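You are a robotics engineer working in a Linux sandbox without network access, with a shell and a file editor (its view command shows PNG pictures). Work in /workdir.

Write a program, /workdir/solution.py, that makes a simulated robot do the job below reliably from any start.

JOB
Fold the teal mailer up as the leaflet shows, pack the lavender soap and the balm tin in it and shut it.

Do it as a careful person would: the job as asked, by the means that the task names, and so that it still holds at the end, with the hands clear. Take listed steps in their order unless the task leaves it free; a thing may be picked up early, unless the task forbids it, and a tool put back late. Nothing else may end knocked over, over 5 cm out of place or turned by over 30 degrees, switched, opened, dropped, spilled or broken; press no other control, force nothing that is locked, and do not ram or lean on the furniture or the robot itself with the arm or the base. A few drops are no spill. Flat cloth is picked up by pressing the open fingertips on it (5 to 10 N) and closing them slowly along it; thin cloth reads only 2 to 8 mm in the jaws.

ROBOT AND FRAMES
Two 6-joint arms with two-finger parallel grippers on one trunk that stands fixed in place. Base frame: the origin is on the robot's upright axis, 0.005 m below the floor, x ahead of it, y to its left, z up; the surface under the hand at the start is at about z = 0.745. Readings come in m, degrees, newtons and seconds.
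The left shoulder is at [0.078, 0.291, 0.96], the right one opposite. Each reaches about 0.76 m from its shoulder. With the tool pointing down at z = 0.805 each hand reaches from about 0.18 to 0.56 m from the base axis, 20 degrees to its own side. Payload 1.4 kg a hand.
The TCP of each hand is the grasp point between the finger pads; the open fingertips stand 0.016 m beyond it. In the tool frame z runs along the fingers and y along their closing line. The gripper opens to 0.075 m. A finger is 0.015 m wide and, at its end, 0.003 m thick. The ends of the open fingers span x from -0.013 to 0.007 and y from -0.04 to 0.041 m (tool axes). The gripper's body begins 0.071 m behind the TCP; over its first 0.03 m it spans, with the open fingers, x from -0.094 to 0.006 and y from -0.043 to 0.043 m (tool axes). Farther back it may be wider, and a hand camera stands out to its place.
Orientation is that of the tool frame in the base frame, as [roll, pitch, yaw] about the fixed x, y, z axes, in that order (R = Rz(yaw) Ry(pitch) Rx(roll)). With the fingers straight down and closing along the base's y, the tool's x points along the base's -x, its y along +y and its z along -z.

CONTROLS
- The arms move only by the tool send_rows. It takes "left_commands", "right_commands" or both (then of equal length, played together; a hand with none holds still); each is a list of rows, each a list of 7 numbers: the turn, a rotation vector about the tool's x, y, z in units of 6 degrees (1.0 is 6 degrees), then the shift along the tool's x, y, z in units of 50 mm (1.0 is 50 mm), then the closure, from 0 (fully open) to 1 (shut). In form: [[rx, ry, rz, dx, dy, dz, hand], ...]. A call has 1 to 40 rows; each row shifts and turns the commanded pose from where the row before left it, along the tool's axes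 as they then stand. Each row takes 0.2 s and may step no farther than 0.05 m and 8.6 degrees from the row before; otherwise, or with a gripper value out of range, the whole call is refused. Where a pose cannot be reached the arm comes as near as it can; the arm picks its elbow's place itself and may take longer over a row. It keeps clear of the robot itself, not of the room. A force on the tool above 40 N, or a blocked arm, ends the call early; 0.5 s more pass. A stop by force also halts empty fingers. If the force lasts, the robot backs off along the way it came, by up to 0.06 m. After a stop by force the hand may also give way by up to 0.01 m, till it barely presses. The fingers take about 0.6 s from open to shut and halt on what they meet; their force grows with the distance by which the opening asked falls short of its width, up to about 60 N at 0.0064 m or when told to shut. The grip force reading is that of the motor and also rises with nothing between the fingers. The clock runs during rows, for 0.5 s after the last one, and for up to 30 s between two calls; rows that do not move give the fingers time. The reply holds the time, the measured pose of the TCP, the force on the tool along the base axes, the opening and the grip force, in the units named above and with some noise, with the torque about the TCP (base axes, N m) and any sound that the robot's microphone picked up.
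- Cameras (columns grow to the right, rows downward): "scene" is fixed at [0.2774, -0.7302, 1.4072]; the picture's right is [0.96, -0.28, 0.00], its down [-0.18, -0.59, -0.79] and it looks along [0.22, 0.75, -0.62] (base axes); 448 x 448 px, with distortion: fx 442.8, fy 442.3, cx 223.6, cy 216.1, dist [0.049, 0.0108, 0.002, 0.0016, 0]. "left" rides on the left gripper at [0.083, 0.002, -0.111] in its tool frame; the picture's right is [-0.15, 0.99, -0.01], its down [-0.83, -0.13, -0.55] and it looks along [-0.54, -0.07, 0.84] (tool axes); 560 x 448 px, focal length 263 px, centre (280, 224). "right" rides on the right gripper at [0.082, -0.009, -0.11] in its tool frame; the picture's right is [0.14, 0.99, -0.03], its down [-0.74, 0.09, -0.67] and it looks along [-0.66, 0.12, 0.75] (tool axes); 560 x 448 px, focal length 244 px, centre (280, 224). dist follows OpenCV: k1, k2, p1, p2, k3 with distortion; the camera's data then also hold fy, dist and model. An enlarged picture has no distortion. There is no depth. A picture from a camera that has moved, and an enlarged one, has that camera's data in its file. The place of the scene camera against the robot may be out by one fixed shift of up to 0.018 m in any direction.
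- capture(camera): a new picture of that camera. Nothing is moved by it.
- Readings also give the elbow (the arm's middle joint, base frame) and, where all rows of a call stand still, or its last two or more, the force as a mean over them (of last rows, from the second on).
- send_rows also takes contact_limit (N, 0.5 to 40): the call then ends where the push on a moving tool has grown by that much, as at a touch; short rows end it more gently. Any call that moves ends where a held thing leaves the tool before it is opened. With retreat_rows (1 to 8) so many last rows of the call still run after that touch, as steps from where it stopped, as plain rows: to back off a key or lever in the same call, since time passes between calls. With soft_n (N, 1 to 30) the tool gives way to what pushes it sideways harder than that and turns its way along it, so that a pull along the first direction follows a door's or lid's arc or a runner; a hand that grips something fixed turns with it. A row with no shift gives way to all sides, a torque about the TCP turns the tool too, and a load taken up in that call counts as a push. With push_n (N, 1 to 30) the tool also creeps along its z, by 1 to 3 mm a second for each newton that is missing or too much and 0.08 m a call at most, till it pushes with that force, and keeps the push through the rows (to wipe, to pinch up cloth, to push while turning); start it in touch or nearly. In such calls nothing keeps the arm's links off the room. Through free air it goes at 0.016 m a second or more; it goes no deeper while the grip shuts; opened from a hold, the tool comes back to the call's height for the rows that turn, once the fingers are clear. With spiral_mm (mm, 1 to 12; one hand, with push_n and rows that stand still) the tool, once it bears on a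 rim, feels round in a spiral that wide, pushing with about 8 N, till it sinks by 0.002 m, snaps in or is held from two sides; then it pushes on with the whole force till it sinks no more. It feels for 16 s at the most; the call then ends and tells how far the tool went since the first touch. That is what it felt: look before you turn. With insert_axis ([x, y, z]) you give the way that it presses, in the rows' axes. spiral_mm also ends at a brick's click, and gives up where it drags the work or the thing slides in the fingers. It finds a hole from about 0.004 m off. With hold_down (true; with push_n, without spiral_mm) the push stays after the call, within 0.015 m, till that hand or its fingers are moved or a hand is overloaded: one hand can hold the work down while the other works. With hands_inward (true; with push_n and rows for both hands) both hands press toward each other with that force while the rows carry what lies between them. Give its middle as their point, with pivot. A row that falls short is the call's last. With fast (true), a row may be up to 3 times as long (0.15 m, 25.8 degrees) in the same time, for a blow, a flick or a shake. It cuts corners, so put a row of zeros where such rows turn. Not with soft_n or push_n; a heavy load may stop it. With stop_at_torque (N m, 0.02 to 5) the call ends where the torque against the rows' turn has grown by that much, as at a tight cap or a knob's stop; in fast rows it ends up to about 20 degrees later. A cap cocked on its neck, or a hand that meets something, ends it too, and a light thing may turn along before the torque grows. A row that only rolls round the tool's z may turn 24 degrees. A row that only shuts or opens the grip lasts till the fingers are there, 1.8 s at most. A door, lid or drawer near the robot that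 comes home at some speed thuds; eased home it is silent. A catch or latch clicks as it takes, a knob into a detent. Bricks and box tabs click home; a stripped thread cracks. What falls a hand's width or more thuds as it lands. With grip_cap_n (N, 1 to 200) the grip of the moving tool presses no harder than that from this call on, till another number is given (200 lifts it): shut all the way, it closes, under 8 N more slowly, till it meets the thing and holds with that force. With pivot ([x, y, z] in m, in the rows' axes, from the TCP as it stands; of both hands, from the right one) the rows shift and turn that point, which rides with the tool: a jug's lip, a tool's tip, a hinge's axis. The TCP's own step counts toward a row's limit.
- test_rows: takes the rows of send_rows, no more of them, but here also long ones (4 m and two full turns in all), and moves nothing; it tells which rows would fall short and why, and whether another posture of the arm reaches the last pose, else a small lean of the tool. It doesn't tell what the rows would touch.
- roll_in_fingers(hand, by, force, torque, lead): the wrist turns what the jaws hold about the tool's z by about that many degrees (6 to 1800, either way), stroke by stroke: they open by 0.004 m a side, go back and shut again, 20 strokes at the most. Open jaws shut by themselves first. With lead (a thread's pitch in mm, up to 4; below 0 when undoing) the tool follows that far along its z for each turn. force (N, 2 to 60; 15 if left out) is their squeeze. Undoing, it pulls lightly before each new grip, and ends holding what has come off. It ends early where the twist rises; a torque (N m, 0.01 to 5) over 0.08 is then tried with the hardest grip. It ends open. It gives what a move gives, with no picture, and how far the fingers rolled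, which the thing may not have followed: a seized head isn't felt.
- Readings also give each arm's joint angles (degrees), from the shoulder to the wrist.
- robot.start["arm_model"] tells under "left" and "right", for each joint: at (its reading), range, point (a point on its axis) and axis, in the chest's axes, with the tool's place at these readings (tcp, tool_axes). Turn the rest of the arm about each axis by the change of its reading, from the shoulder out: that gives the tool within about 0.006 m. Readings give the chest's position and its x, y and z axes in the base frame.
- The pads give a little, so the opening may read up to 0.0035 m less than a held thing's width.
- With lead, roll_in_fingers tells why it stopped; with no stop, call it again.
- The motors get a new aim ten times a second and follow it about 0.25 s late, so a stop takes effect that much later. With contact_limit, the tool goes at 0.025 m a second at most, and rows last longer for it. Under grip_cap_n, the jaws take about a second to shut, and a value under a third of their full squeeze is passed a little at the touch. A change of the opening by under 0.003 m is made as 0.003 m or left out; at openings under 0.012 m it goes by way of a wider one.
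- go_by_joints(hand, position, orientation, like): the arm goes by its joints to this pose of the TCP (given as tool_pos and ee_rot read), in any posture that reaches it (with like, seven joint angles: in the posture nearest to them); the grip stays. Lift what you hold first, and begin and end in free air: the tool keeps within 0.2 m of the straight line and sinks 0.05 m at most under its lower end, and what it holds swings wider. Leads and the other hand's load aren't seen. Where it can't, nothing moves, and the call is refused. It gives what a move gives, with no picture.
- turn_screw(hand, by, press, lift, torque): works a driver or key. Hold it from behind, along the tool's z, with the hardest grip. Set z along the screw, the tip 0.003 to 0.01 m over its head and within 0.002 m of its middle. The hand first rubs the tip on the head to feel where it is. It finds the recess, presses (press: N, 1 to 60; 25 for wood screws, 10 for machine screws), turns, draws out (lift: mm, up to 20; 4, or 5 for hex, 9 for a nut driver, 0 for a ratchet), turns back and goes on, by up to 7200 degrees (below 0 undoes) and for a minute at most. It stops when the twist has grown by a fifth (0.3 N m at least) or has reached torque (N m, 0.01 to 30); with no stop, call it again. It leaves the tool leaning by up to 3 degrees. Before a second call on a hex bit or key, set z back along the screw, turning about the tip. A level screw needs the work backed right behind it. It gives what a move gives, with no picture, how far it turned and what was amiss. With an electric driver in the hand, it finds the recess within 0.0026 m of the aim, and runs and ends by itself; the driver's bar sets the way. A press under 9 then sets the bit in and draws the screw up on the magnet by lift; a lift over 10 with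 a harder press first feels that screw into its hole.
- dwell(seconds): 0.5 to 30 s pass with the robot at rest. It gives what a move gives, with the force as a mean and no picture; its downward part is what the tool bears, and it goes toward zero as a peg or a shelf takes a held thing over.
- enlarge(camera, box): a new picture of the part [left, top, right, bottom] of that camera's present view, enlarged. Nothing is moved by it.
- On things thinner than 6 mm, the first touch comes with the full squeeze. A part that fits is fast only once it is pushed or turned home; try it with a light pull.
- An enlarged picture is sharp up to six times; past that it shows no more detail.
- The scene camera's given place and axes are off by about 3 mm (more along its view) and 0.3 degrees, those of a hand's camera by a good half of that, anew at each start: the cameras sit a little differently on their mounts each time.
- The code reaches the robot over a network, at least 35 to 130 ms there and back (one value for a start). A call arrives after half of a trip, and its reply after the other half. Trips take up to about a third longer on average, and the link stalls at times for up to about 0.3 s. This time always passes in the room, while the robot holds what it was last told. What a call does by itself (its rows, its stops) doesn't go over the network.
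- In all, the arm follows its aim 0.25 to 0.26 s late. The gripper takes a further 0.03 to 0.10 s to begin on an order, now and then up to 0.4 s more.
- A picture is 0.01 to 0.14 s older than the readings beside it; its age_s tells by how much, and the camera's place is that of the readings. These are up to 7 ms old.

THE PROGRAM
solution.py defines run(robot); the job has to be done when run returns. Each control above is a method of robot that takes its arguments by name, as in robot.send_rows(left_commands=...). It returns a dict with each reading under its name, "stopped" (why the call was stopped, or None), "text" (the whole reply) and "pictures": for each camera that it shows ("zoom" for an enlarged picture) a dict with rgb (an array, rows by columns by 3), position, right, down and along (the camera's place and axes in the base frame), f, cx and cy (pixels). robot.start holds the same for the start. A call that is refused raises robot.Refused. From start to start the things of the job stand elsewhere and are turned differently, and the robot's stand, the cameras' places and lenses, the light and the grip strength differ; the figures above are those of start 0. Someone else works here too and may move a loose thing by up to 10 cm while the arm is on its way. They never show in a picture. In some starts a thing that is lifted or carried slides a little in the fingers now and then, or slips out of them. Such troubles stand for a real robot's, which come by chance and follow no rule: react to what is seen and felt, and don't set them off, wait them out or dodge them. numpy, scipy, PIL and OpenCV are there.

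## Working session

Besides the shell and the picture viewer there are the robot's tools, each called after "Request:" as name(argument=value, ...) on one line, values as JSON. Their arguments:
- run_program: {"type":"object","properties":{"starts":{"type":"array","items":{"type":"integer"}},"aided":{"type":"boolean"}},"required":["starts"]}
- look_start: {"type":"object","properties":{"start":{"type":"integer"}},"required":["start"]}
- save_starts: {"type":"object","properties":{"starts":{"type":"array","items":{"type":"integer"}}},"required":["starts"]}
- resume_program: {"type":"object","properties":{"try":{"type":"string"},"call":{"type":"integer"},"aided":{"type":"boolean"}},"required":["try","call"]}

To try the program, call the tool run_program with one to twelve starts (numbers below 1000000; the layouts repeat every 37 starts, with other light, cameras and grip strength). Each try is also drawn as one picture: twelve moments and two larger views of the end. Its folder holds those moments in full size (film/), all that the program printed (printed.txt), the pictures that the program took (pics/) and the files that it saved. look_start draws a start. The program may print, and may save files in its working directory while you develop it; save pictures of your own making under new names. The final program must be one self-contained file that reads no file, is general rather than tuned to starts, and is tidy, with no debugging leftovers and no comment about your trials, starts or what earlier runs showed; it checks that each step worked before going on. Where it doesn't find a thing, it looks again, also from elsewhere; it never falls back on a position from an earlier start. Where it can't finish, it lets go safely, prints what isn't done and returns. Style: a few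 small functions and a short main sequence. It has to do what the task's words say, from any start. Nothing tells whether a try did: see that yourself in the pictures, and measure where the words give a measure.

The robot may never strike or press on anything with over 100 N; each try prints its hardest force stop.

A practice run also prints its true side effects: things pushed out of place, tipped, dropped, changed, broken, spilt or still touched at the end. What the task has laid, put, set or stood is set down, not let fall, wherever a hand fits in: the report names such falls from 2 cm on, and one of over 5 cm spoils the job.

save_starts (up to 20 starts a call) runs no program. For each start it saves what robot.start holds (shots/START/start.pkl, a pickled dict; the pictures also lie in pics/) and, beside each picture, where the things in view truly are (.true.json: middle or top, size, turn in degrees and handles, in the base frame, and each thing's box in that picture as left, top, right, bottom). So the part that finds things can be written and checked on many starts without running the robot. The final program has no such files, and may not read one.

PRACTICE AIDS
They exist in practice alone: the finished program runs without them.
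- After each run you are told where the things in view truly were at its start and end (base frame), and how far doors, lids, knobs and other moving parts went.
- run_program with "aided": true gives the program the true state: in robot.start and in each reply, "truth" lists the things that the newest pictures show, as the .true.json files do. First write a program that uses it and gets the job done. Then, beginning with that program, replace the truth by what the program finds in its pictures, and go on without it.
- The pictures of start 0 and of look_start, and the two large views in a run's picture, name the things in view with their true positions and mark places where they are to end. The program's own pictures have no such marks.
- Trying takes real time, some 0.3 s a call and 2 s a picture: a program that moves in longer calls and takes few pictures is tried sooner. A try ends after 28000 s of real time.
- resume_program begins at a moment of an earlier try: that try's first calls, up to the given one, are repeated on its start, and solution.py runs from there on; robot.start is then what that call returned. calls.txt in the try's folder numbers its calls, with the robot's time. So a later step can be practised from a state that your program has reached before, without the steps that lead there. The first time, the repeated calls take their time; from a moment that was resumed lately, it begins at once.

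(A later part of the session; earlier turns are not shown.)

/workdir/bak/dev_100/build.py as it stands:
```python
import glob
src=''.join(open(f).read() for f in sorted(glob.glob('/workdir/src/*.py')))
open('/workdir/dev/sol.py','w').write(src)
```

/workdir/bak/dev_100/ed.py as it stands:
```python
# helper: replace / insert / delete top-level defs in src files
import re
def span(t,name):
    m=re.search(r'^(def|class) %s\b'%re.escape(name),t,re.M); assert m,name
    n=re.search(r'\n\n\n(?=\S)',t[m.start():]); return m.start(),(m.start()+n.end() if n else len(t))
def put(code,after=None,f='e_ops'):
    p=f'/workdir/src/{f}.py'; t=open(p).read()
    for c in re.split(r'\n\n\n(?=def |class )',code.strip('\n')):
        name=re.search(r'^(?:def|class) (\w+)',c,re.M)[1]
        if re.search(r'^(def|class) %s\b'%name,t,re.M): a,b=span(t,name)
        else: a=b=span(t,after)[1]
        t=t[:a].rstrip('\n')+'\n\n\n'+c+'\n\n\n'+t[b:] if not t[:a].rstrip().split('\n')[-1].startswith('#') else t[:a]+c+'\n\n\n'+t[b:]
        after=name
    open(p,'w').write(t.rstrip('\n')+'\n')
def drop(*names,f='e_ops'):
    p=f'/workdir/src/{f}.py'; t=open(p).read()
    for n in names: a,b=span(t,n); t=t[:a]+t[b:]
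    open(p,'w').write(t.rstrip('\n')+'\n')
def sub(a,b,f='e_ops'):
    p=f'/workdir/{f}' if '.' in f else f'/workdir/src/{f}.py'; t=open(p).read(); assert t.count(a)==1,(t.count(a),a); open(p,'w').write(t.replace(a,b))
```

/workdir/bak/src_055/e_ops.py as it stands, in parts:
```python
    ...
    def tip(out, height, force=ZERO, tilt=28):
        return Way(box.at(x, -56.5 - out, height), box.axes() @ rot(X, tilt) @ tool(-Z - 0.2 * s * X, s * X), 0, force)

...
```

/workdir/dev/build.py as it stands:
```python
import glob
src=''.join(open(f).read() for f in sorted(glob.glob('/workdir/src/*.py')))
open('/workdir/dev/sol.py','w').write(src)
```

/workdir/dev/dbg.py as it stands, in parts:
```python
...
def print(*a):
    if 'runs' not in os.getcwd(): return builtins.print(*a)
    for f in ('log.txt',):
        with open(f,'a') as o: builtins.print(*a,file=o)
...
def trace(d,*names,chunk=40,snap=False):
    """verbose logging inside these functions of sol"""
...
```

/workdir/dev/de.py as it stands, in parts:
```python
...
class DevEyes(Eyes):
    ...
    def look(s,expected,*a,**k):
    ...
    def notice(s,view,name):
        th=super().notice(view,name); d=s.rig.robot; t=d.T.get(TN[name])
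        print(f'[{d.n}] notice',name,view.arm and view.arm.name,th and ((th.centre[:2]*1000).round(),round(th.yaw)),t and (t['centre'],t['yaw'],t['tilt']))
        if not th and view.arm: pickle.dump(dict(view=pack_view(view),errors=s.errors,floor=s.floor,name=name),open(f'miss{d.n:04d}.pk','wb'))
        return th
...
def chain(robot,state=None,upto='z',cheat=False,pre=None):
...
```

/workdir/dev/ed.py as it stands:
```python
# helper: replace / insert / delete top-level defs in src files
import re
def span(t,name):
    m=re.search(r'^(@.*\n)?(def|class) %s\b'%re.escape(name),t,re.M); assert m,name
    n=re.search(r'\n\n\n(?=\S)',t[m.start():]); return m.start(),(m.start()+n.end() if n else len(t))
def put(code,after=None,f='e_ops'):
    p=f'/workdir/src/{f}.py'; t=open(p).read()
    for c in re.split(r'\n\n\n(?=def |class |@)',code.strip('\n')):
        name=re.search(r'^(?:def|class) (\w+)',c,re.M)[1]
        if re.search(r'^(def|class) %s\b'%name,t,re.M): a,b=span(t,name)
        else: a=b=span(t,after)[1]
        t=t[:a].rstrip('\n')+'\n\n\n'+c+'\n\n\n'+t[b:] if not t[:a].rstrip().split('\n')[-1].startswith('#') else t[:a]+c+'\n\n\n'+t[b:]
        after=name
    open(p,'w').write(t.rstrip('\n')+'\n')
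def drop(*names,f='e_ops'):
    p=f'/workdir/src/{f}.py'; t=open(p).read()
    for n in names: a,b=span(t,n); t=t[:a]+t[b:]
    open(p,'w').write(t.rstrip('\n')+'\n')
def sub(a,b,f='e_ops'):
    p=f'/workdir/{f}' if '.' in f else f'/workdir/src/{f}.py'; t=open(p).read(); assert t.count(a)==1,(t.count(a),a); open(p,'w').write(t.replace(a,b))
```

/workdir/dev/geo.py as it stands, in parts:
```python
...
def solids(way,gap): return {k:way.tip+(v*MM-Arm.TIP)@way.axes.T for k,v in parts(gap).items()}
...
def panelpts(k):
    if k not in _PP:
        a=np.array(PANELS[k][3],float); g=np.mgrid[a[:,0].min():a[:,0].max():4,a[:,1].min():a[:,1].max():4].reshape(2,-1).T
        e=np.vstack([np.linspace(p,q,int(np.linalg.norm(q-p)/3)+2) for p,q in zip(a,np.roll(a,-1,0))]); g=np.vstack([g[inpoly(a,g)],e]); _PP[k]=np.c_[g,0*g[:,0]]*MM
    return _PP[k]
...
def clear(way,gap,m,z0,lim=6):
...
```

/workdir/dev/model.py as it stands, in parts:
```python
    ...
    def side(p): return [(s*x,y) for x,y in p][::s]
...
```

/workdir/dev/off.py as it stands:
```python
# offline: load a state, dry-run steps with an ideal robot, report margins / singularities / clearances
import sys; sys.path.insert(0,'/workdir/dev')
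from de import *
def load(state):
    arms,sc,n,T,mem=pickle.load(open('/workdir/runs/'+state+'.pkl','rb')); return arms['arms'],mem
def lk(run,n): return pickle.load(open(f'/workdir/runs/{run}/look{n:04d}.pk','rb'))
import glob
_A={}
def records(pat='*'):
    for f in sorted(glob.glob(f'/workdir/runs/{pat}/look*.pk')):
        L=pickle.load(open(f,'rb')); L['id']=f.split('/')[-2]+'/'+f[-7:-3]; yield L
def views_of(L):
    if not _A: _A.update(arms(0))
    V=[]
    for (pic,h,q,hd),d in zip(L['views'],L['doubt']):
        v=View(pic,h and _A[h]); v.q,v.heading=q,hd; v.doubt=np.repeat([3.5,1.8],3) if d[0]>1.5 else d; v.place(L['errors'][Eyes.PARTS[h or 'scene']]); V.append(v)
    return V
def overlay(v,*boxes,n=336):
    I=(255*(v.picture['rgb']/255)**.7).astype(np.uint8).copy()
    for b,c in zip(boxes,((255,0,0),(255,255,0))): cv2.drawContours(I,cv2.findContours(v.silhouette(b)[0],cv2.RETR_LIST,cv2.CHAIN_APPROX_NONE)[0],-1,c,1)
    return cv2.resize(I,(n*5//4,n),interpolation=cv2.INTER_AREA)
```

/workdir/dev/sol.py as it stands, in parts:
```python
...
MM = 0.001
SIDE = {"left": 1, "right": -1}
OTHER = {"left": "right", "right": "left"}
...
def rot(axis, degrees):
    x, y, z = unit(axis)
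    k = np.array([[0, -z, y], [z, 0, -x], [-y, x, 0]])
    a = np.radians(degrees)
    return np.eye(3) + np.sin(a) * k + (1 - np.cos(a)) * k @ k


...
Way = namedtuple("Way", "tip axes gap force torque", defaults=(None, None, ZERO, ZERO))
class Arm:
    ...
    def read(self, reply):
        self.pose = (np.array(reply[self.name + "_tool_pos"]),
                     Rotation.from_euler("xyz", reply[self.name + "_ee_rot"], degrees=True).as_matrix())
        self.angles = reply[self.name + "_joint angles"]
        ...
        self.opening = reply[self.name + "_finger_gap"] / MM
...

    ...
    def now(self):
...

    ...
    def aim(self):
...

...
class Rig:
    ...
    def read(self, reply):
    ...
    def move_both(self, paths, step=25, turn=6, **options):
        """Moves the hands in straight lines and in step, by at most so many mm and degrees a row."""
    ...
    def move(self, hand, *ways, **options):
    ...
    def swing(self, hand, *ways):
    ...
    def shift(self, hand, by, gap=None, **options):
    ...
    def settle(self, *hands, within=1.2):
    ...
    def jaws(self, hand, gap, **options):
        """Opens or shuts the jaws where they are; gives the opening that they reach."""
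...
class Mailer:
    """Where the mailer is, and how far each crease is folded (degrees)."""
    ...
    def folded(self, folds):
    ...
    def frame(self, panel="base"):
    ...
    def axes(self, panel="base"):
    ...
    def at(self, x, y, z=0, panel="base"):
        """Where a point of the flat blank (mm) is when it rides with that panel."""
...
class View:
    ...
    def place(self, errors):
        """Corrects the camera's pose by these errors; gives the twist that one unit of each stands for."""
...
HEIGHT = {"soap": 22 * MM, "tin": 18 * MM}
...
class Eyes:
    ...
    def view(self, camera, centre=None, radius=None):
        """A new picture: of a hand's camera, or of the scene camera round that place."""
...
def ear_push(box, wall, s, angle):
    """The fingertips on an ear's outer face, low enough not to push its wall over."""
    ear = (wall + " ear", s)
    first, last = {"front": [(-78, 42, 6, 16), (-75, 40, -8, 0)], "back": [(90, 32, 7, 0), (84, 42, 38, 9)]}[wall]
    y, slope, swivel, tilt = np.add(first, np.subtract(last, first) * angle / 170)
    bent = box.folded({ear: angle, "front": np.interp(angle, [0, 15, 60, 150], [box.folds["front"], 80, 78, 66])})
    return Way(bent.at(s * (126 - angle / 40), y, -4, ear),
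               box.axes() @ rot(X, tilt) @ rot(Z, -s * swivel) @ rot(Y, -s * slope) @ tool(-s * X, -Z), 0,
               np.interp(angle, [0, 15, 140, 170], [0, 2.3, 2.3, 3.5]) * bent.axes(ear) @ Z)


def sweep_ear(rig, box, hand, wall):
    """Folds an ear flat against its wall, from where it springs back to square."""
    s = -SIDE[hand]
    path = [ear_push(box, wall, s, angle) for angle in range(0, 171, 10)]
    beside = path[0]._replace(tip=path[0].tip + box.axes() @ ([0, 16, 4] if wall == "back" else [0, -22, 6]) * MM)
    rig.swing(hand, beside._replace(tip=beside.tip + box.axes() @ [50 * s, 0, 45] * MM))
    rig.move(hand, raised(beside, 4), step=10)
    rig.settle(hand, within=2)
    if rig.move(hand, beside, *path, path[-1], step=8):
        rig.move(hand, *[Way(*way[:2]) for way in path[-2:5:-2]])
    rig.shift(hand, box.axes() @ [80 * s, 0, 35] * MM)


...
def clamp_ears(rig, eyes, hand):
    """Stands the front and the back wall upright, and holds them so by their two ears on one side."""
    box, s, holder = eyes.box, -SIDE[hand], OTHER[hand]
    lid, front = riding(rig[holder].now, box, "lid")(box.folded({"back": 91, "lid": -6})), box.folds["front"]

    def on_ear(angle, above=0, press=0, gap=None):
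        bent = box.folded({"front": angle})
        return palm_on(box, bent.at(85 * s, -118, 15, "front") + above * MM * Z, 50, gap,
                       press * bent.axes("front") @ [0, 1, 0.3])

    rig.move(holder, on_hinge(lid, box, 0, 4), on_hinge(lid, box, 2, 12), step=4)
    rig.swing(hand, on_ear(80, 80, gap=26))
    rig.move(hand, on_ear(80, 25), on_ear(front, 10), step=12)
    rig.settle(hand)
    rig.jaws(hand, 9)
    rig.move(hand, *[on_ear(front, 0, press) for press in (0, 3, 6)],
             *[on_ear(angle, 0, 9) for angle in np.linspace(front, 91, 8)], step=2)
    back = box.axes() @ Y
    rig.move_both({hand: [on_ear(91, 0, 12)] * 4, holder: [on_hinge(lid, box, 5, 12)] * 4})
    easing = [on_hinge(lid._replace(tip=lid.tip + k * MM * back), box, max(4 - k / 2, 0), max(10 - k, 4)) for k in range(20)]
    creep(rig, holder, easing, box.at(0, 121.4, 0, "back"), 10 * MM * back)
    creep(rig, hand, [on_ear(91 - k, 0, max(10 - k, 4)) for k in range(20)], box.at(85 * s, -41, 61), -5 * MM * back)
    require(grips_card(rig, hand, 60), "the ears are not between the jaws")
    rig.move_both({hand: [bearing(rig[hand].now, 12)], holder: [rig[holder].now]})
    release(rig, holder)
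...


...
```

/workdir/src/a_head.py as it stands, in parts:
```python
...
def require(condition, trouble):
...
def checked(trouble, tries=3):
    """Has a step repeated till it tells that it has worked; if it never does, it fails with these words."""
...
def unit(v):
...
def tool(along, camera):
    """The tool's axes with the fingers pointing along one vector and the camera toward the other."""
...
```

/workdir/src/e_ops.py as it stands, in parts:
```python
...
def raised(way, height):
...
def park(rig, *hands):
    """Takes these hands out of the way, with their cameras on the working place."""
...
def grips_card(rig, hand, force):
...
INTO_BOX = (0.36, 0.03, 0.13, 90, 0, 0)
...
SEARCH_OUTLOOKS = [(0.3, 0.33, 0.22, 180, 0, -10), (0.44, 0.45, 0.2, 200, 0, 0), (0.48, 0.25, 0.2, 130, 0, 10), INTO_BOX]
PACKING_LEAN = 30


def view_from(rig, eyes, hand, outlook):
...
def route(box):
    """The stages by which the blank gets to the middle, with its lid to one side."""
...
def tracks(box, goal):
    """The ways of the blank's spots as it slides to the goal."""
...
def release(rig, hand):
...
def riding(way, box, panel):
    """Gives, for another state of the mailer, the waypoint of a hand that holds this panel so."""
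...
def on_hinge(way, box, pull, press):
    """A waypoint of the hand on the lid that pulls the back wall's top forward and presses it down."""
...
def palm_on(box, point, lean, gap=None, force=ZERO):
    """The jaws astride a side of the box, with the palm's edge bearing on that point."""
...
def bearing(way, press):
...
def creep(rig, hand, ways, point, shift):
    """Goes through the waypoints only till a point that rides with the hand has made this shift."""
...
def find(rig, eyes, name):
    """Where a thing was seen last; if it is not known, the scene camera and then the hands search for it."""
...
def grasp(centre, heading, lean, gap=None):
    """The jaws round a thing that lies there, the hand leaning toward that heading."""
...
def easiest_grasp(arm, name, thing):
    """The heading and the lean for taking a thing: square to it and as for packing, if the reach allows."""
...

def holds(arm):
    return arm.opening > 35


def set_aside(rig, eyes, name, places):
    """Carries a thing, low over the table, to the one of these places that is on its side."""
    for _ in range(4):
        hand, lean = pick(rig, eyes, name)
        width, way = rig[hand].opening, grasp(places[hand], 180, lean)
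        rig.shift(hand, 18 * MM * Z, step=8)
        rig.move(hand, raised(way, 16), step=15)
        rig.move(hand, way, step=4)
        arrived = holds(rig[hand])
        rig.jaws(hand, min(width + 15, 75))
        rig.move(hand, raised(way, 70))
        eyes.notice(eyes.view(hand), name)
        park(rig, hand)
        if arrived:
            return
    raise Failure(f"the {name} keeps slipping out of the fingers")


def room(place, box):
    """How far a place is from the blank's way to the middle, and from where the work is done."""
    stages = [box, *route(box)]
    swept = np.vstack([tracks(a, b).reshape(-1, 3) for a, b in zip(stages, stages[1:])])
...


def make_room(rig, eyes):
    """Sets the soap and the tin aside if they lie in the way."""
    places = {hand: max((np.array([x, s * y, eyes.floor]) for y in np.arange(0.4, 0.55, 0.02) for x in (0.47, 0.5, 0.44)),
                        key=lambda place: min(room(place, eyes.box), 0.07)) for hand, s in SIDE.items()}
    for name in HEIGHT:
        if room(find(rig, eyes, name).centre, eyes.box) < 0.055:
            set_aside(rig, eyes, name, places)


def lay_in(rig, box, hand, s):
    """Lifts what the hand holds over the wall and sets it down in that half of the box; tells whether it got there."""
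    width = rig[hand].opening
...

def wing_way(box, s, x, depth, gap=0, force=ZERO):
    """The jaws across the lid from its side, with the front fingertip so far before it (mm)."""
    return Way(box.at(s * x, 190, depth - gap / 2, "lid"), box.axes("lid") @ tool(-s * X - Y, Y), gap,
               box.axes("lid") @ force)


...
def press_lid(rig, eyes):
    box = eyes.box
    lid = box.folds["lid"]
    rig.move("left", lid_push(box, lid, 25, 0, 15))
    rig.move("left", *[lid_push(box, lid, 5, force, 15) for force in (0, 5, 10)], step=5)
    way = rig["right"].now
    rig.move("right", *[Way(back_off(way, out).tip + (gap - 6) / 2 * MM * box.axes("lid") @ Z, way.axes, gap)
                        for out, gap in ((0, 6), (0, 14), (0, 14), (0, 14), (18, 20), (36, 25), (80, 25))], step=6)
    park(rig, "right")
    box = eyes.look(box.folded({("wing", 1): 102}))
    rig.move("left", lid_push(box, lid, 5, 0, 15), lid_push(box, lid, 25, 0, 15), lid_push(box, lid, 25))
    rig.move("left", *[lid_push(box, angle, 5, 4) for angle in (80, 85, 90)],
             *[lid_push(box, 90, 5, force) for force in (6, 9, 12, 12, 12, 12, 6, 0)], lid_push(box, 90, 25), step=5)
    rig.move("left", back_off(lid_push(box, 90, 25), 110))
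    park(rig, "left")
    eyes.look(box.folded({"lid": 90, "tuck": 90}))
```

View /workdir/tmp/sheet0.png

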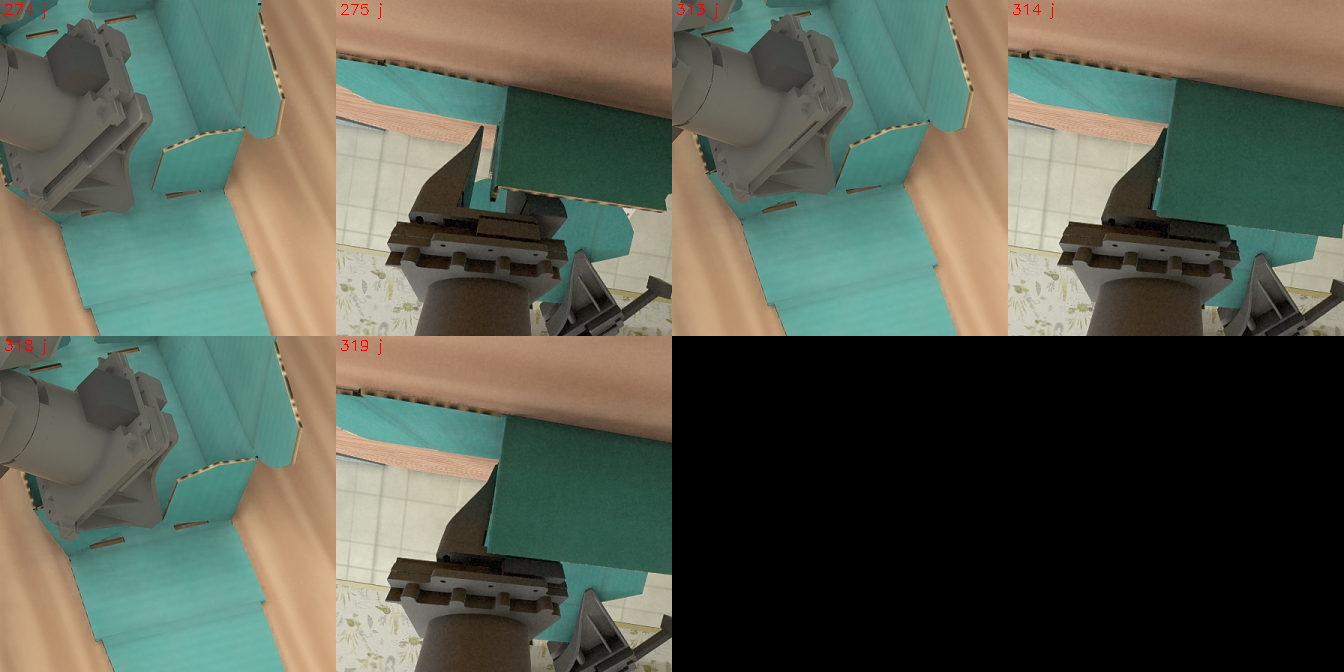

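```bash
cd /workdir && cat > tmp/t.py <<'E'
from off import *
for B,Lf in((74,14),(83,4)):
    t=Mailer([.385,0,.745],-90,{'front':56,'back':B,'lid':Lf}); z0=t.centre[2]-.0015; s=1; print('B',B)
    path=[ear_push(t,'back',1,a) for a in range(0,171,10)]; beside=path[0]._replace(tip=path[0].tip+t.axes()@[0,16,4]*MM)
    f=lambda w,a:[c for c in clear(w,0,t.folded({('back ear',1):a}),z0,12) if 'back ear' not in c]
    print('beside',f(beside,0))
    for a in range(0,171,20): print(a,f(path[a//10],a))
    w=path[6]
    for k in(.2,.4): print('ret',f(w._replace(tip=w.tip+k*t.axes()@[80,0,35]*MM),90))
E
dev/py tmp/t.py; sed -n 219,250p runs/102_start6/calls.txt | awk '{printf "%s:%s:%s ",$1,$2,substr($4,1,3)}'; grep -A1 square_up runs/102_start6/log.txt | tail -4
```

```text
B 74
beside ['f1:wing+ 8', 'F1:wing+ 3', 'f-1:wing+ 8', 'F-1:wing+ 7', 'plate:wing+ 9']
0 ['f1:wing+ 10', 'F1:wing+ 6', 'f-1:wing+ 10', 'F-1:wing+ 5', 'plate:wing+ 9', 'cam:table 11']
20 ['F-1:wing+ 8', 'plate:wing+ 10']
40 ['plate:wing+ 10']
60 ['plate:wing+ 8']
80 []
100 []
120 []
140 ['plate:lid 9', 'plate:wing+ 10']
160 ['f1:back 10', 'f-1:back 9', 'plate:lid 4', 'plate:wing+ 6']
ret []
ret []
B 83
beside ['f1:wing+ 8', 'F1:wing+ 2', 'F-1:wing+ 10', 'plate:wing+ 9']
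0 ['f1:wing+ 10', 'F1:wing+ 5', 'f-1:wing+ 10', 'F-1:wing+ 5', 'plate:wing+ 8']
20 ['f-1:wing+ 10', 'F-1:wing+ 5', 'plate:wing+ 8']
40 ['plate:wing+ 7']
60 ['plate:wing+ 5']
80 ['plate:wing+ 10']
100 ['plate:wing+ 12']
120 ['plate:wing+ 10']
140 ['plate:lid 7', 'plate:wing+ 7']
160 ['f1:back 9', 'f-1:back 8', 'plate:lid 2', 'plate:wing+ 3']
ret []
ret []
219:292.9:sen 220:295.1:sen 221:297.2:sen 222:298.0:sen 223:299.2:sen 224:300.6:sen 225:303.0:sen 226:303.9:sen 227:304.0:enl 228:304.1:cap 229:304.3:cap 230:305.5:sen 231:305.6:enl 232:305.7:cap 233:305.9:cap 234:308.2:sen 235:310.4:sen 236:311.2:sen 237:312.0:sen 238:317.1:sen 239:318.9:sen 240:320.4:sen 241:321.8:sen 242:324.0:sen 243:325.1:sen 244:330.6:sen 245:332.4:sen 246:333.9:sen 247:336.5:sen 248:336.6:enl 249:336.7:cap 250:336.9:cap [229] square_up box[387 3 738] y-89 t0 F57 B78 L9 fe-91 be-92
      look d[ 0.8 -0. 0. ] dy-0.1 
[233] square_up box[386 3 738] y-89 t0 F57 B79 L8 fe-91 be-92
      look d[0.1 0.2 0. ] dy-0.2 
```

```bash
cd /workdir && cat > tmp/t.py <<'E'
from off import *
def push(box,a,x,y,slope,swivel,tilt,s=1):
    ear=('back ear',s); bent=box.folded({ear:a})
    return Way(bent.at(s*x,y,-4,ear),box.axes()@rot(X,tilt)@rot(Z,-s*swivel)@rot(Y,-s*slope)@tool(-s*X,-Z),0)
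def cl(w,t,ps):
    S=solids(w,0); return [min(sd(v,panelpts(p)@t.axes(p).T+t.frame(p)[1]).min() for k,v in S.items() if k[0] in 'fFp')/MM-1.5 for p in ps]+[(S['cam'][:,2].min()-t.centre[2])/MM+1.5]
T=[Mailer([.385,0,.745],-90,{'front':56,'back':B,'lid':L}) for B,L in((76,12),(86,1))]
def show(K):
    ks=sorted(K); print(K); rows=[]
    for a in (-1,0,15,30,45,60,80,100,130,150,170):
        p=[np.interp(a,ks,[K[k][i] for k in ks]) for i in range(5)]; r=[]
        for t in T:
            w=push(t,max(a,0),*p)
            if a<0: w=w._replace(tip=w.tip+t.axes()@[0,14,2]*MM)
            r.append(cl(w,t.folded({('back ear',1):max(a,0)}),[('wing',1),'lid',('back ear',1),('front ear',1)]))
        rows.append(np.minimum(np.min(r,0),30))
    print(np.round(rows).astype(int).T)
show({0:(126,90,32,7,0),170:(122,84,42,38,9)})
show({0:(129,97,30,0,8),60:(126,94,29,14,8),170:(122,84,42,38,9)})
show({0:(129,97,30,2,14),60:(126,94,30,10,14),170:(122,84,42,36,12)})
show({0:(128,98,30,8,20),60:(126,94,31,12,18),170:(122,84,42,36,12)})
E
dev/py tmp/t.py
```

```text
{0: (126, 90, 32, 7, 0), 170: (122, 84, 42, 38, 9)}
[[ 3  5  5  7  5  3  9 11  8  4 -1]
 [30 30 30 30 30 30 28 21  9  4 -2]
 [ 7 -4 -4 -4 -4 -3 -2 -2 -1 -1  0]
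 [30 30 30 30 30 30 30 29 30 30 30]
 [14 12 16 17 19 20 21 22 21 20 19]]
{0: (129, 97, 30, 0, 8), 60: (126, 94, 29, 14, 8), 170: (122, 84, 42, 38, 9)}
[[ 8  8 11 20 19 16 18 19 13  6 -1]
 [30 30 30 30 30 30 30 28 12  6 -2]
 [ 7 -3 -3 -3 -3 -3 -2 -1  0 -1  0]
 [30 30 30 30 30 30 30 26 27 30 30]
 [13 11 11  9  7  5  8 11 15 17 19]]
{0: (129, 97, 30, 2, 14), 60: (126, 94, 30, 10, 14), 170: (122, 84, 42, 36, 12)}
[[ 9  9 17 22 20 20 22 24 19 11  3]
 [30 30 30 30 30 30 30 30 18 10  1]
 [ 6 -3 -3 -3 -3 -3 -2 -1  0 -1  0]
 [30 30 30 30 30 30 30 25 25 27 30]
 [11  9  9  8  6  5  7  8 11 12 14]]
{0: (128, 98, 30, 8, 20), 60: (126, 94, 31, 12, 18), 170: (122, 84, 42, 36, 12)}
[[ 9 14 19 24 25 25 26 27 21 13  3]
 [30 30 30 30 30 30 30 30 21 11  1]
 [ 5 -3 -3 -3 -3 -3 -2 -1  0 -1  0]
 [30 30 30 30 30 30 27 23 23 26 30]
 [ 5  3  4  4  4  3  5  6  9 11 14]]
```

```bash
cd /workdir && dev/py - <<'E'
from ed import *
sub('"back": [(90, 32, 7, 0), (84, 42, 38, 9)]','"back": [(97, 32, 2, 12), (84, 42, 36, 12)]')
sub('(126 - angle / 40)','(128 - angle / 30)')
sub('[0, 16, 4] if','[0, 14, 2] if')
sub("on_ear(80, 80, gap=26)","on_ear(80, 80, gap=24)")
sub("    rig.jaws(hand, 9)\n    rig.move(hand, *[on_ear(front","    rig.move(hand, *[on_ear(front")
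E
python3 dev/build.py
cat > solution.py <<'E'
import sys; sys.path.insert(0,'/workdir/dev')
from de import *
def run(robot):
    chain(robot,'102_start5/d',pre=lambda d:trace(d,'clamp_ears',chunk=10))
E
```

```text
(no output)
```

Request:
resume_program(try="102_start5", call=261, aided=true)

```text
start 5: the program ran to its end; ended at 686 s after 256 calls; force stops 0; side effects: none; picture: runs/104_start5/film.png
truly, at the start (base frame, m): teal mailer middle [0.439, 0.144, 0.733], turned -132.0 degrees; lavender soap middle [0.411, -0.209, 0.742], turned -79.0 degrees; teal mailer inside top [0.442, 0.142, 0.734], turned -132.0 degrees; balm tin middle [0.281, 0.329, 0.741], turned -24.0 degrees; teal mailer front wall middle [0.374, 0.204, 0.733], turned to 0.0 degrees (shut 90.0, open 0.0); teal mailer right front ear middle [0.3, 0.123, 0.733], turned to -0.0 degrees (shut 90.0, open 0.0); teal mailer left front ear middle [0.449, 0.285, 0.733], turned to -0.0 degrees (shut 90.0, open 0.0); teal mailer right inner wall middle [0.31, 0.003, 0.733], turned to 0.0 degrees (shut 90.0, open 0.0); teal mailer right outer wall middle [0.358, 0.055, 0.733], turned to -0.0 degrees (shut 90.0, open 0.0); teal mailer right wall top middle [0.333, 0.029, 0.733], turned to 0.0 degrees (shut 90.0, open 0.0); teal mailer left outer wall middle [0.521, 0.234, 0.733], turned to -0.0 degrees (shut 90.0, open 0.0); teal mailer left wall top middle [0.545, 0.26, 0.733], turned to 0.0 degrees (shut 90.0, open 0.0); teal mailer right back ear middle [0.43, 0.004, 0.733], turned to 0.0 degrees (shut 90.0, open 0.0); teal mailer back wall middle [0.505, 0.084, 0.733], turned to -0.0 degrees (shut 90.0, open 0.0); teal mailer left inner wall middle [0.569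, 0.286, 0.733], turned to 0.0 degrees (shut 90.0, open 0.0); teal mailer left back ear middle [0.578, 0.166, 0.733], turned to 0.0 degrees (shut 90.0, open 0.0)
truly, at the end (base frame, m): teal mailer left wall top middle [0.349, 0.082, 0.798], turned to 90.1 degrees (shut 90.0, open 0.0); teal mailer left outer wall middle [0.348, 0.085, 0.766], turned to 89.6 degrees (shut 90.0, open 0.0); teal mailer right wall top middle [0.411, -0.077, 0.798], turned to 87.9 degrees (shut 90.0, open 0.0); teal mailer left inner wall middle [0.35, 0.078, 0.766], turned to 89.3 degrees (shut 90.0, open 0.0); teal mailer left lid wing middle [0.354, 0.073, 0.772], turned to 94.3 degrees (shut 90.0, open 0.0); teal mailer right outer wall middle [0.412, -0.08, 0.766], turned to 89.6 degrees (shut 90.0, open 0.0); teal mailer right inner wall middle [0.409, -0.073, 0.766], turned to 91.5 degrees (shut 90.0, open 0.0); teal mailer right lid wing middle [0.407, -0.064, 0.772], turned to 102.8 degrees (shut 90.0, open 0.0); teal mailer front wall middle [0.327, -0.018, 0.765], turned to 89.2 degrees (shut 90.0, open 0.0); teal mailer lid middle [0.38, 0.003, 0.796], turned to 91.3 degrees (shut 90.0, open 0.0); teal mailer back wall middle [0.432, 0.023, 0.766], turned to 91.1 degrees (shut 90.0, open 0.0)
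truly, parts that move: teal mailer front wall turns from 90 (shut) to 0 (open) degrees: 0 at the start, 0 to 92.4 on the way, 89.2 at the end; teal mailer right front ear turns from 90 (shut) to 0 (open) degrees: -0 at the start, -0 to 93.2 on the way, 89.5 at the end; teal mailer left front ear turns from 90 (shut) to 0 (open) degrees: -0 at the start, -0 to 91.1 on the way, 89.5 at the end; teal mailer right inner wall turns from 90 (shut) to 0 (open) degrees: 0 at the start, 0 to 110.2 on the way, 91.5 at the end; teal mailer right outer wall turns from 90 (shut) to 0 (open) degrees: -0 at the start, -0 to 90.4 on the way, 89.6 at the end; teal mailer right wall top turns from 90 (shut) to 0 (open) degrees: 0 at the start, 0 to 99.3 on the way, 87.9 at the end; teal mailer left outer wall turns from 90 (shut) to 0 (open) degrees: -0 at the start, -0 to 90.4 on the way, 89.6 at the end; teal mailer left wall top turns from 90 (shut) to 0 (open) degrees: 0 at the start, 0 to 98.9 on the way, 90.1 at the end
```

```bash
cd /workdir && dev/sm 1 | cut -c1-170
```

```text
=== 104_start5 (F86 B87)** e330 f389 g436 h484 i501 j516 J 
> clamp_ears
[265] . box[373 2 733] y-87 l[-52 82 141] e[-2 6 -3] f[-1 0 9] g2.3 F57 B79 L8
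[266] . box[373 2 733] y-87 l[-53 81 141] e[-2 5 -3] f[-2 1 12] g2.3 F57 B80 L8
[267] . box[373 2 733] y-87 r[88 14 87] e[-1 -7 -6] f[-1 1 2] g23.9 F57 B80 L7
[268] . box[373 2 733] y-87 r[89 -5 17] e[1 -1 -2] f[1 0 0] g23.9 F57 B80 L7
[269] . box[373 2 733] y-87 r[88 -3 20] e[-1 1 1] f[-1 1 -1] g23.9 F57 B80 L7
[270] . box[373 2 733] y-87 r[89 -6 18] e[0 -2 -2] f[-1 1 -1] g23.9 F57 B80 L7
[271] . box[373 2 733] y-87 r[91 -8 17] e[2 -4 -3] f[0 -1 -1] g23.9 F57 B80 L7
[272] . box[373 2 733] y-87 r[90 14 16] e[1 -19 5] f[0 -2 4] g23.9 F72 B80 L7
[273] . box[373 2 733] y-87 r[90 22 14] e[1 -11 3] f[0 -1 5] g23.9 F81 B80 L7
[274] . box[373 2 733] y-87 r[90 34 10] e[0 1 -1] f[0 -2 10] g23.9 F92 B80 L7
[275] . box[373 2 733] y-87 l[-53 69 141] e[-3 -7 -3] f[1 5 17] g2.3 r[90 34 10] e[1 1 -1] f[0 -3 13] g23.9 F92 B92 L-8
[276] . box[373 2 733] y-87 l[-53 70 142] e[-2 -6 -2] f[-1 4 10] g2.3 F92 B92 L-8
[277] . box[373 2 733] y-87 l[-52 70 142] e[-2 -7 -2] f[0 2 10] g2.3 F92 B92 L-8
[278] . box[373 2 733] y-87 l[-52 71 142] e[-1 -7 -2] f[0 1 8] g2.3 F92 B92 L-8
[279] . box[373 2 733] y-87 l[-53 72 142] e[-2 -7 -2] f[1 1 6] g2.3 F92 B92 L-8
[281] . box[373 2 733] y-87 l[-52 74 143] e[-2 -7 -1] f[0 -2 6] g2.3 F92 B92 L-8
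[282] . box[373 2 733] y-87 l[-52 75 144] e[-1 -7 -1] f[0 -1 4] g2.3 F92 B92 L-8
[283] . box[373 2 733] y-87 l[-51 79 143] e[-1 -4 -1] f[2 -1 6] g2.3 F92 B88 L-3
[284] . box[373 2 733] y-87 r[90 34 10] e[0 1 -1] f[0 -5 12] g23.9 F92 B88 L-3
[285] . box[373 2 733] y-87 r[90 34 10] e[1 2 -1] f[-1 -1 9] g23.9 F92 B88 L-3
[286] . box[373 2 733] y-87 r[89 34 11] e[0 3 -1] f[-2 0 5] g23.9 F92 B88 L-3
[288] . box[373 2 733] y-87 r[90 31 12] e[1 3 0] f[-1 2 3] g23.9 F90 B88 L-3
[290] . box[373 2 733] y-87 r[91 29 13] e[2 2 1] f[-1 3 2] g23.9 F88 B88 L-3
[291] . box[373 2 733] y-87 r[91 29 14] e[2 2 1] f[-2 0 2] g2.1 F86 B87 L-3
[292] . box[373 2 733] y-87 l[-51 79 144] e[1 0 0] f[0 -1 1] g2.3 r[91 28 13] e[0 -1 -1] f[0 1 8] g2.1 F86 B87 L-3
[293] . box[373 2 733] y-87 l[-53 78 143] e[-1 -1 0] f[-1 -3 0] g40.3 F86 B87 L-3
[294] . box[373 2 733] y-88 l[-117 91 219] e[0 4 -1] f[0 0 -1] g40.3 F86 B87 L-3
[295] . box[373 2 733] y-88 l[-281 -64 201] e[0 -2 -1] f[-1 0 1] g0.0 F86 B87 L-3
 # 368 {'stopped': 'stopped in row 10 (right hand): the held thing left the tool', 'heard': 'click, click'}
[516] press_lid box[380 2 733] y-69 soap[36 6 12] tin[-33 2 11] F89 B91 L91 T88 w+103 w-94 | d[0.3 0.7 0. ] dy0.1 L105/91
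END [516] press_lid box[380 2 733] y-69 soap[36 6 12] tin[-33 2 11] F89 B91 L91 T88 w+103 w-94 
```

```bash
cd /workdir && dev/py - <<'E'
from ed import *
put('''def on_ear(box, s, angle, above=0, press=0):
    """The palm on a front ear's top, with the front wall at this angle."""
    bent = box.folded({"front": angle})
    point = bent.at(85 * s, -118, 15, "front") + above * MM * Z
    return palm_on(box, point, 50, 24, press * bent.axes("front") @ [0, 1, 0.3])


@checked("the front wall does not stand upright")
def stand_walls(rig, eyes, hand):
    """Drives the front wall upright by its ear and the back wall by the lid; gives the pose of the hand on the lid."""
    box, s, holder = eyes.box, -SIDE[hand], OTHER[hand]
    lid = riding(rig[holder].now, box, "lid")(box.folded({"back": 91, "lid": -6}))
    front = np.clip(box.folds["front"], 55, 72)
    rig.move(holder, on_hinge(lid, box, 0, 4), on_hinge(lid, box, 2, 12), step=4)
    rig.swing(hand, on_ear(box, s, 80, 80))
    rig.move(hand, on_ear(box, s, 80, 25), on_ear(box, s, front, 10), step=12)
    rig.settle(hand, within=2)
    rig.move(hand, *[on_ear(box, s, front, 0, press) for press in (0, 3, 6)],
             *[on_ear(box, s, angle, 0, 9) for angle in np.linspace(front, 91, 8)], step=2)
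    if (rig[hand].aim.tip - rig[hand].now.tip) @ box.axes() @ Y < 8 * MM:
        rig.move_both({hand: [on_ear(box, s, 91, 0, 12)] * 4, holder: [on_hinge(lid, box, 5, 12)] * 4})
        return lid
    rig.move(hand, rig[hand].now, on_ear(box, s, 70, 25), on_ear(box, s, 80, 80), step=10)
    park(rig, hand)
    eyes.look(box.folded({"front": 68}))


def clamp_ears(rig, eyes, hand):
    """Stands the front and the back wall just short of upright, and holds them so by their ears on one side."""
    lid = stand_walls(rig, eyes, hand)
    box, s, holder = eyes.box, -SIDE[hand], OTHER[hand]
    back = box.axes() @ Y * MM
    easing = [on_hinge(lid._replace(tip=lid.tip + k * back), box, max(4 - k / 2, 0), max(10 - k, 4)) for k in range(20)]
    creep(rig, holder, easing, box.at(0, 121.4, 0, "back"), 9.5 * back)
    creep(rig, hand, [on_ear(box, s, 91 - k, 0, max(10 - k, 4)) for k in range(20)], box.at(85 * s, -41, 61), -4.5 * back)
    require(grips_card(rig, hand, 60), "the ears are not between the jaws")
    rig.move_both({hand: [bearing(rig[hand].now, 12)], holder: [rig[holder].now]})
    release(rig, holder)
    require(eyes.look(box.folded({"front": 87, "back": 87, "lid": -2})).folds["back"] > 76, "the back wall is not held")''','creep')
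t=open('/workdir/src/e_ops.py').read()
a,b=span(t,'pick')[0],span(t,'wing_way')[0]
t=t[:a]+'''def holds(arm):
    return 38 < arm.opening < 62


@checked("the soap or the tin cannot be gripped", 6)
def pick(rig, eyes, name):
    """Looks at a thing from close by and grips it; gives the hand and its lean."""
    thing = find(rig, eyes, name)
    hand = "left" if thing.centre[1] > 0 else "right"
    rig.swing(hand, raised(grasp(thing.centre, *easiest_grasp(rig[hand], name, thing), 75), 70))
    seen = eyes.notice(eyes.view(hand), name)
    if seen and np.linalg.norm(seen.centre - thing.centre) < 25 * MM:
        heading, lean = easiest_grasp(rig[hand], name, seen)
        way = grasp(seen.centre, heading, lean, 75)
        rig.move(hand, raised(way, 30))
        rig.settle(hand, within=2)
        rig.move(hand, way, step=8)
        if rig[hand].now.tip[2] < way.tip[2] + 6 * MM:
            rig.jaws(hand, 0, grip_cap_n=25)
        if holds(rig[hand]):
            return hand, lean
        rig.jaws(hand, 75)
        rig.move(hand, raised(way, 90))
    park(rig, hand)


def put_down(rig, eyes, name, hand, way):
    """Carries what the hand holds low over the table, and sets it down."""
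    width = rig[hand].opening
    rig.shift(hand, 18 * MM * Z, step=8)
    rig.move(hand, raised(way, 16), step=15)
    if holds(rig[hand]):
        rig.move(hand, way, step=4)
    rig.jaws(hand, min(width + 15, 75))
    rig.move(hand, raised(way, 70))
    eyes.notice(eyes.view(hand), name)
    park(rig, hand)


def room(place, box):
    """How far a place is from the blank's way to the middle, and from where the work is done."""
    stages = [box, *route(box)]
    swept = np.vstack([tracks(a, b).reshape(-1, 3) for a, b in zip(stages, stages[1:])])
    return min(np.linalg.norm(swept - place, axis=1).min() - 0.02, abs(place[1]) - 0.33)


@checked("the soap or the tin stays in the way", 5)
def set_aside(rig, eyes, name):
    """Moves a thing out to its side of the table if it lies in the way."""
    def best_place(s):
        places = [np.array([x, s * y, eyes.floor]) for y in np.arange(0.4, 0.55, 0.02) for x in (0.47, 0.5, 0.44)]
        return max(places, key=lambda place: min(room(place, eyes.box), 0.07))

    def clear():
        centre = find(rig, eyes, name).centre
        return room(centre, eyes.box) > min(room(best_place(np.sign(centre[1])), eyes.box), 0.07) - 0.02

    if not clear():
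        hand, lean = pick(rig, eyes, name)
        put_down(rig, eyes, name, hand, grasp(best_place(SIDE[hand]), 180, lean))
    return clear()


def lay_in(rig, box, hand, x):
    """Lifts what the hand holds over the wall, and sets it down in the box."""
    width, way = rig[hand].opening, grasp(box.at(x, 7, 1.5), box.yaw - 90, PACKING_LEAN)
    beside, over = Way(box.at(-SIDE[hand] * 170, -35, 105), way.axes), Way(box.at(x, -35, 105))
    rig.shift(hand, 18 * MM * Z, step=8)
    for ways in ([beside], [over, Way(box.at(x, 4, 80))]):
        if holds(rig[hand]):
            rig.move(hand, *ways, step=20)
    if holds(rig[hand]):
        rig.settle(hand)
        rig.move(hand, raised(way, 10), step=10)
        rig.move(hand, way, step=3)
        rig.jaws(hand, width + 7)
        rig.move(hand, Way(box.at(x, -8, 75)), over, beside)


def push_home(rig, box, hand, name, thing):
    """Drags a thing that lies in the box to its place, under the fingertips."""
    top = grasp(thing.centre + (HEIGHT[name] - 5 * MM) * Z, box.yaw - 90, PACKING_LEAN, 0)
    goal = box.at(BERTH[name], 7) * [1, 1, 0] + top.tip * Z
    over = Way(box.at(0, -35, 115), top.axes, 0)
    rig.swing(hand, Way(box.at(-SIDE[hand] * 170, -35, 115), top.axes, 0))
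    rig.move(hand, over, raised(top, 60), raised(top, 10), step=15)
    drag = 2.5 * unit(goal - top.tip) - 5 * Z
    rig.move(hand, top, top._replace(force=-5 * Z), top._replace(force=drag), Way(goal, force=drag), Way(goal), step=4)
    rig.move(hand, over)


def overhang(box, name, thing):
    """How far (mm) a thing reaches out of the room that the wings and the tuck leave free."""
    x, y, _ = box.axes().T @ (thing.centre - box.centre) / MM
    half = np.abs(rot(Z, thing.yaw - box.yaw)) @ [40, 25, 0] if name == "soap" else [26, 26]
    return max(abs(x + 4) + half[0] - 67, abs(y - 5) + half[1] - 54)


@checked("the soap or the tin does not get into the box", 6)
def pack(rig, eyes, name):
    """Puts a thing into the box, and looks where it has come to lie."""
    thing = find(rig, eyes, name)
    if overhang(eyes.box, name, thing) < 35:
        hand = "right"
        push_home(rig, eyes.box, hand, name, thing)
    else:
        hand, lean = pick(rig, eyes, name)
        if lean != PACKING_LEAN:
            put_down(rig, eyes, name, hand, grasp(np.array([0.46, 0.33 * SIDE[hand], eyes.floor]), 180, lean))
            return False
        lay_in(rig, eyes.look(eyes.box), hand, BERTH[name])
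    thing = eyes.notice(view_from(rig, eyes, hand, INTO_BOX), name)
    park(rig, hand)
    return thing and overhang(eyes.look(eyes.box), name, thing) < 0


'''+t[b:]
open('/workdir/src/e_ops.py','w').write(t)
sub("PACKING_LEAN = 30\n",'PACKING_LEAN = 30\nBERTH = {"soap": -32, "tin": 29}\n')
sub("    make_room(rig, eyes)\n","    for name in HEIGHT:\n        set_aside(rig, eyes, name)\n",'f_main')
sub('''    eyes.look(box.folded({"lid": 90, "tuck": 90}))''','''    require(eyes.look(box.folded({"lid": 90, "tuck": 90})).folds["lid"] > 80, "the lid does not stay shut")''')
E
python3 dev/build.py; dev/py -c "import de"
cat > solution.py <<'E'
import sys; sys.path.insert(0,'/workdir/dev')
from de import *
def run(robot):
    chain(robot)
E
cp solution.py dev/full.py
```

```text
(no output)
```

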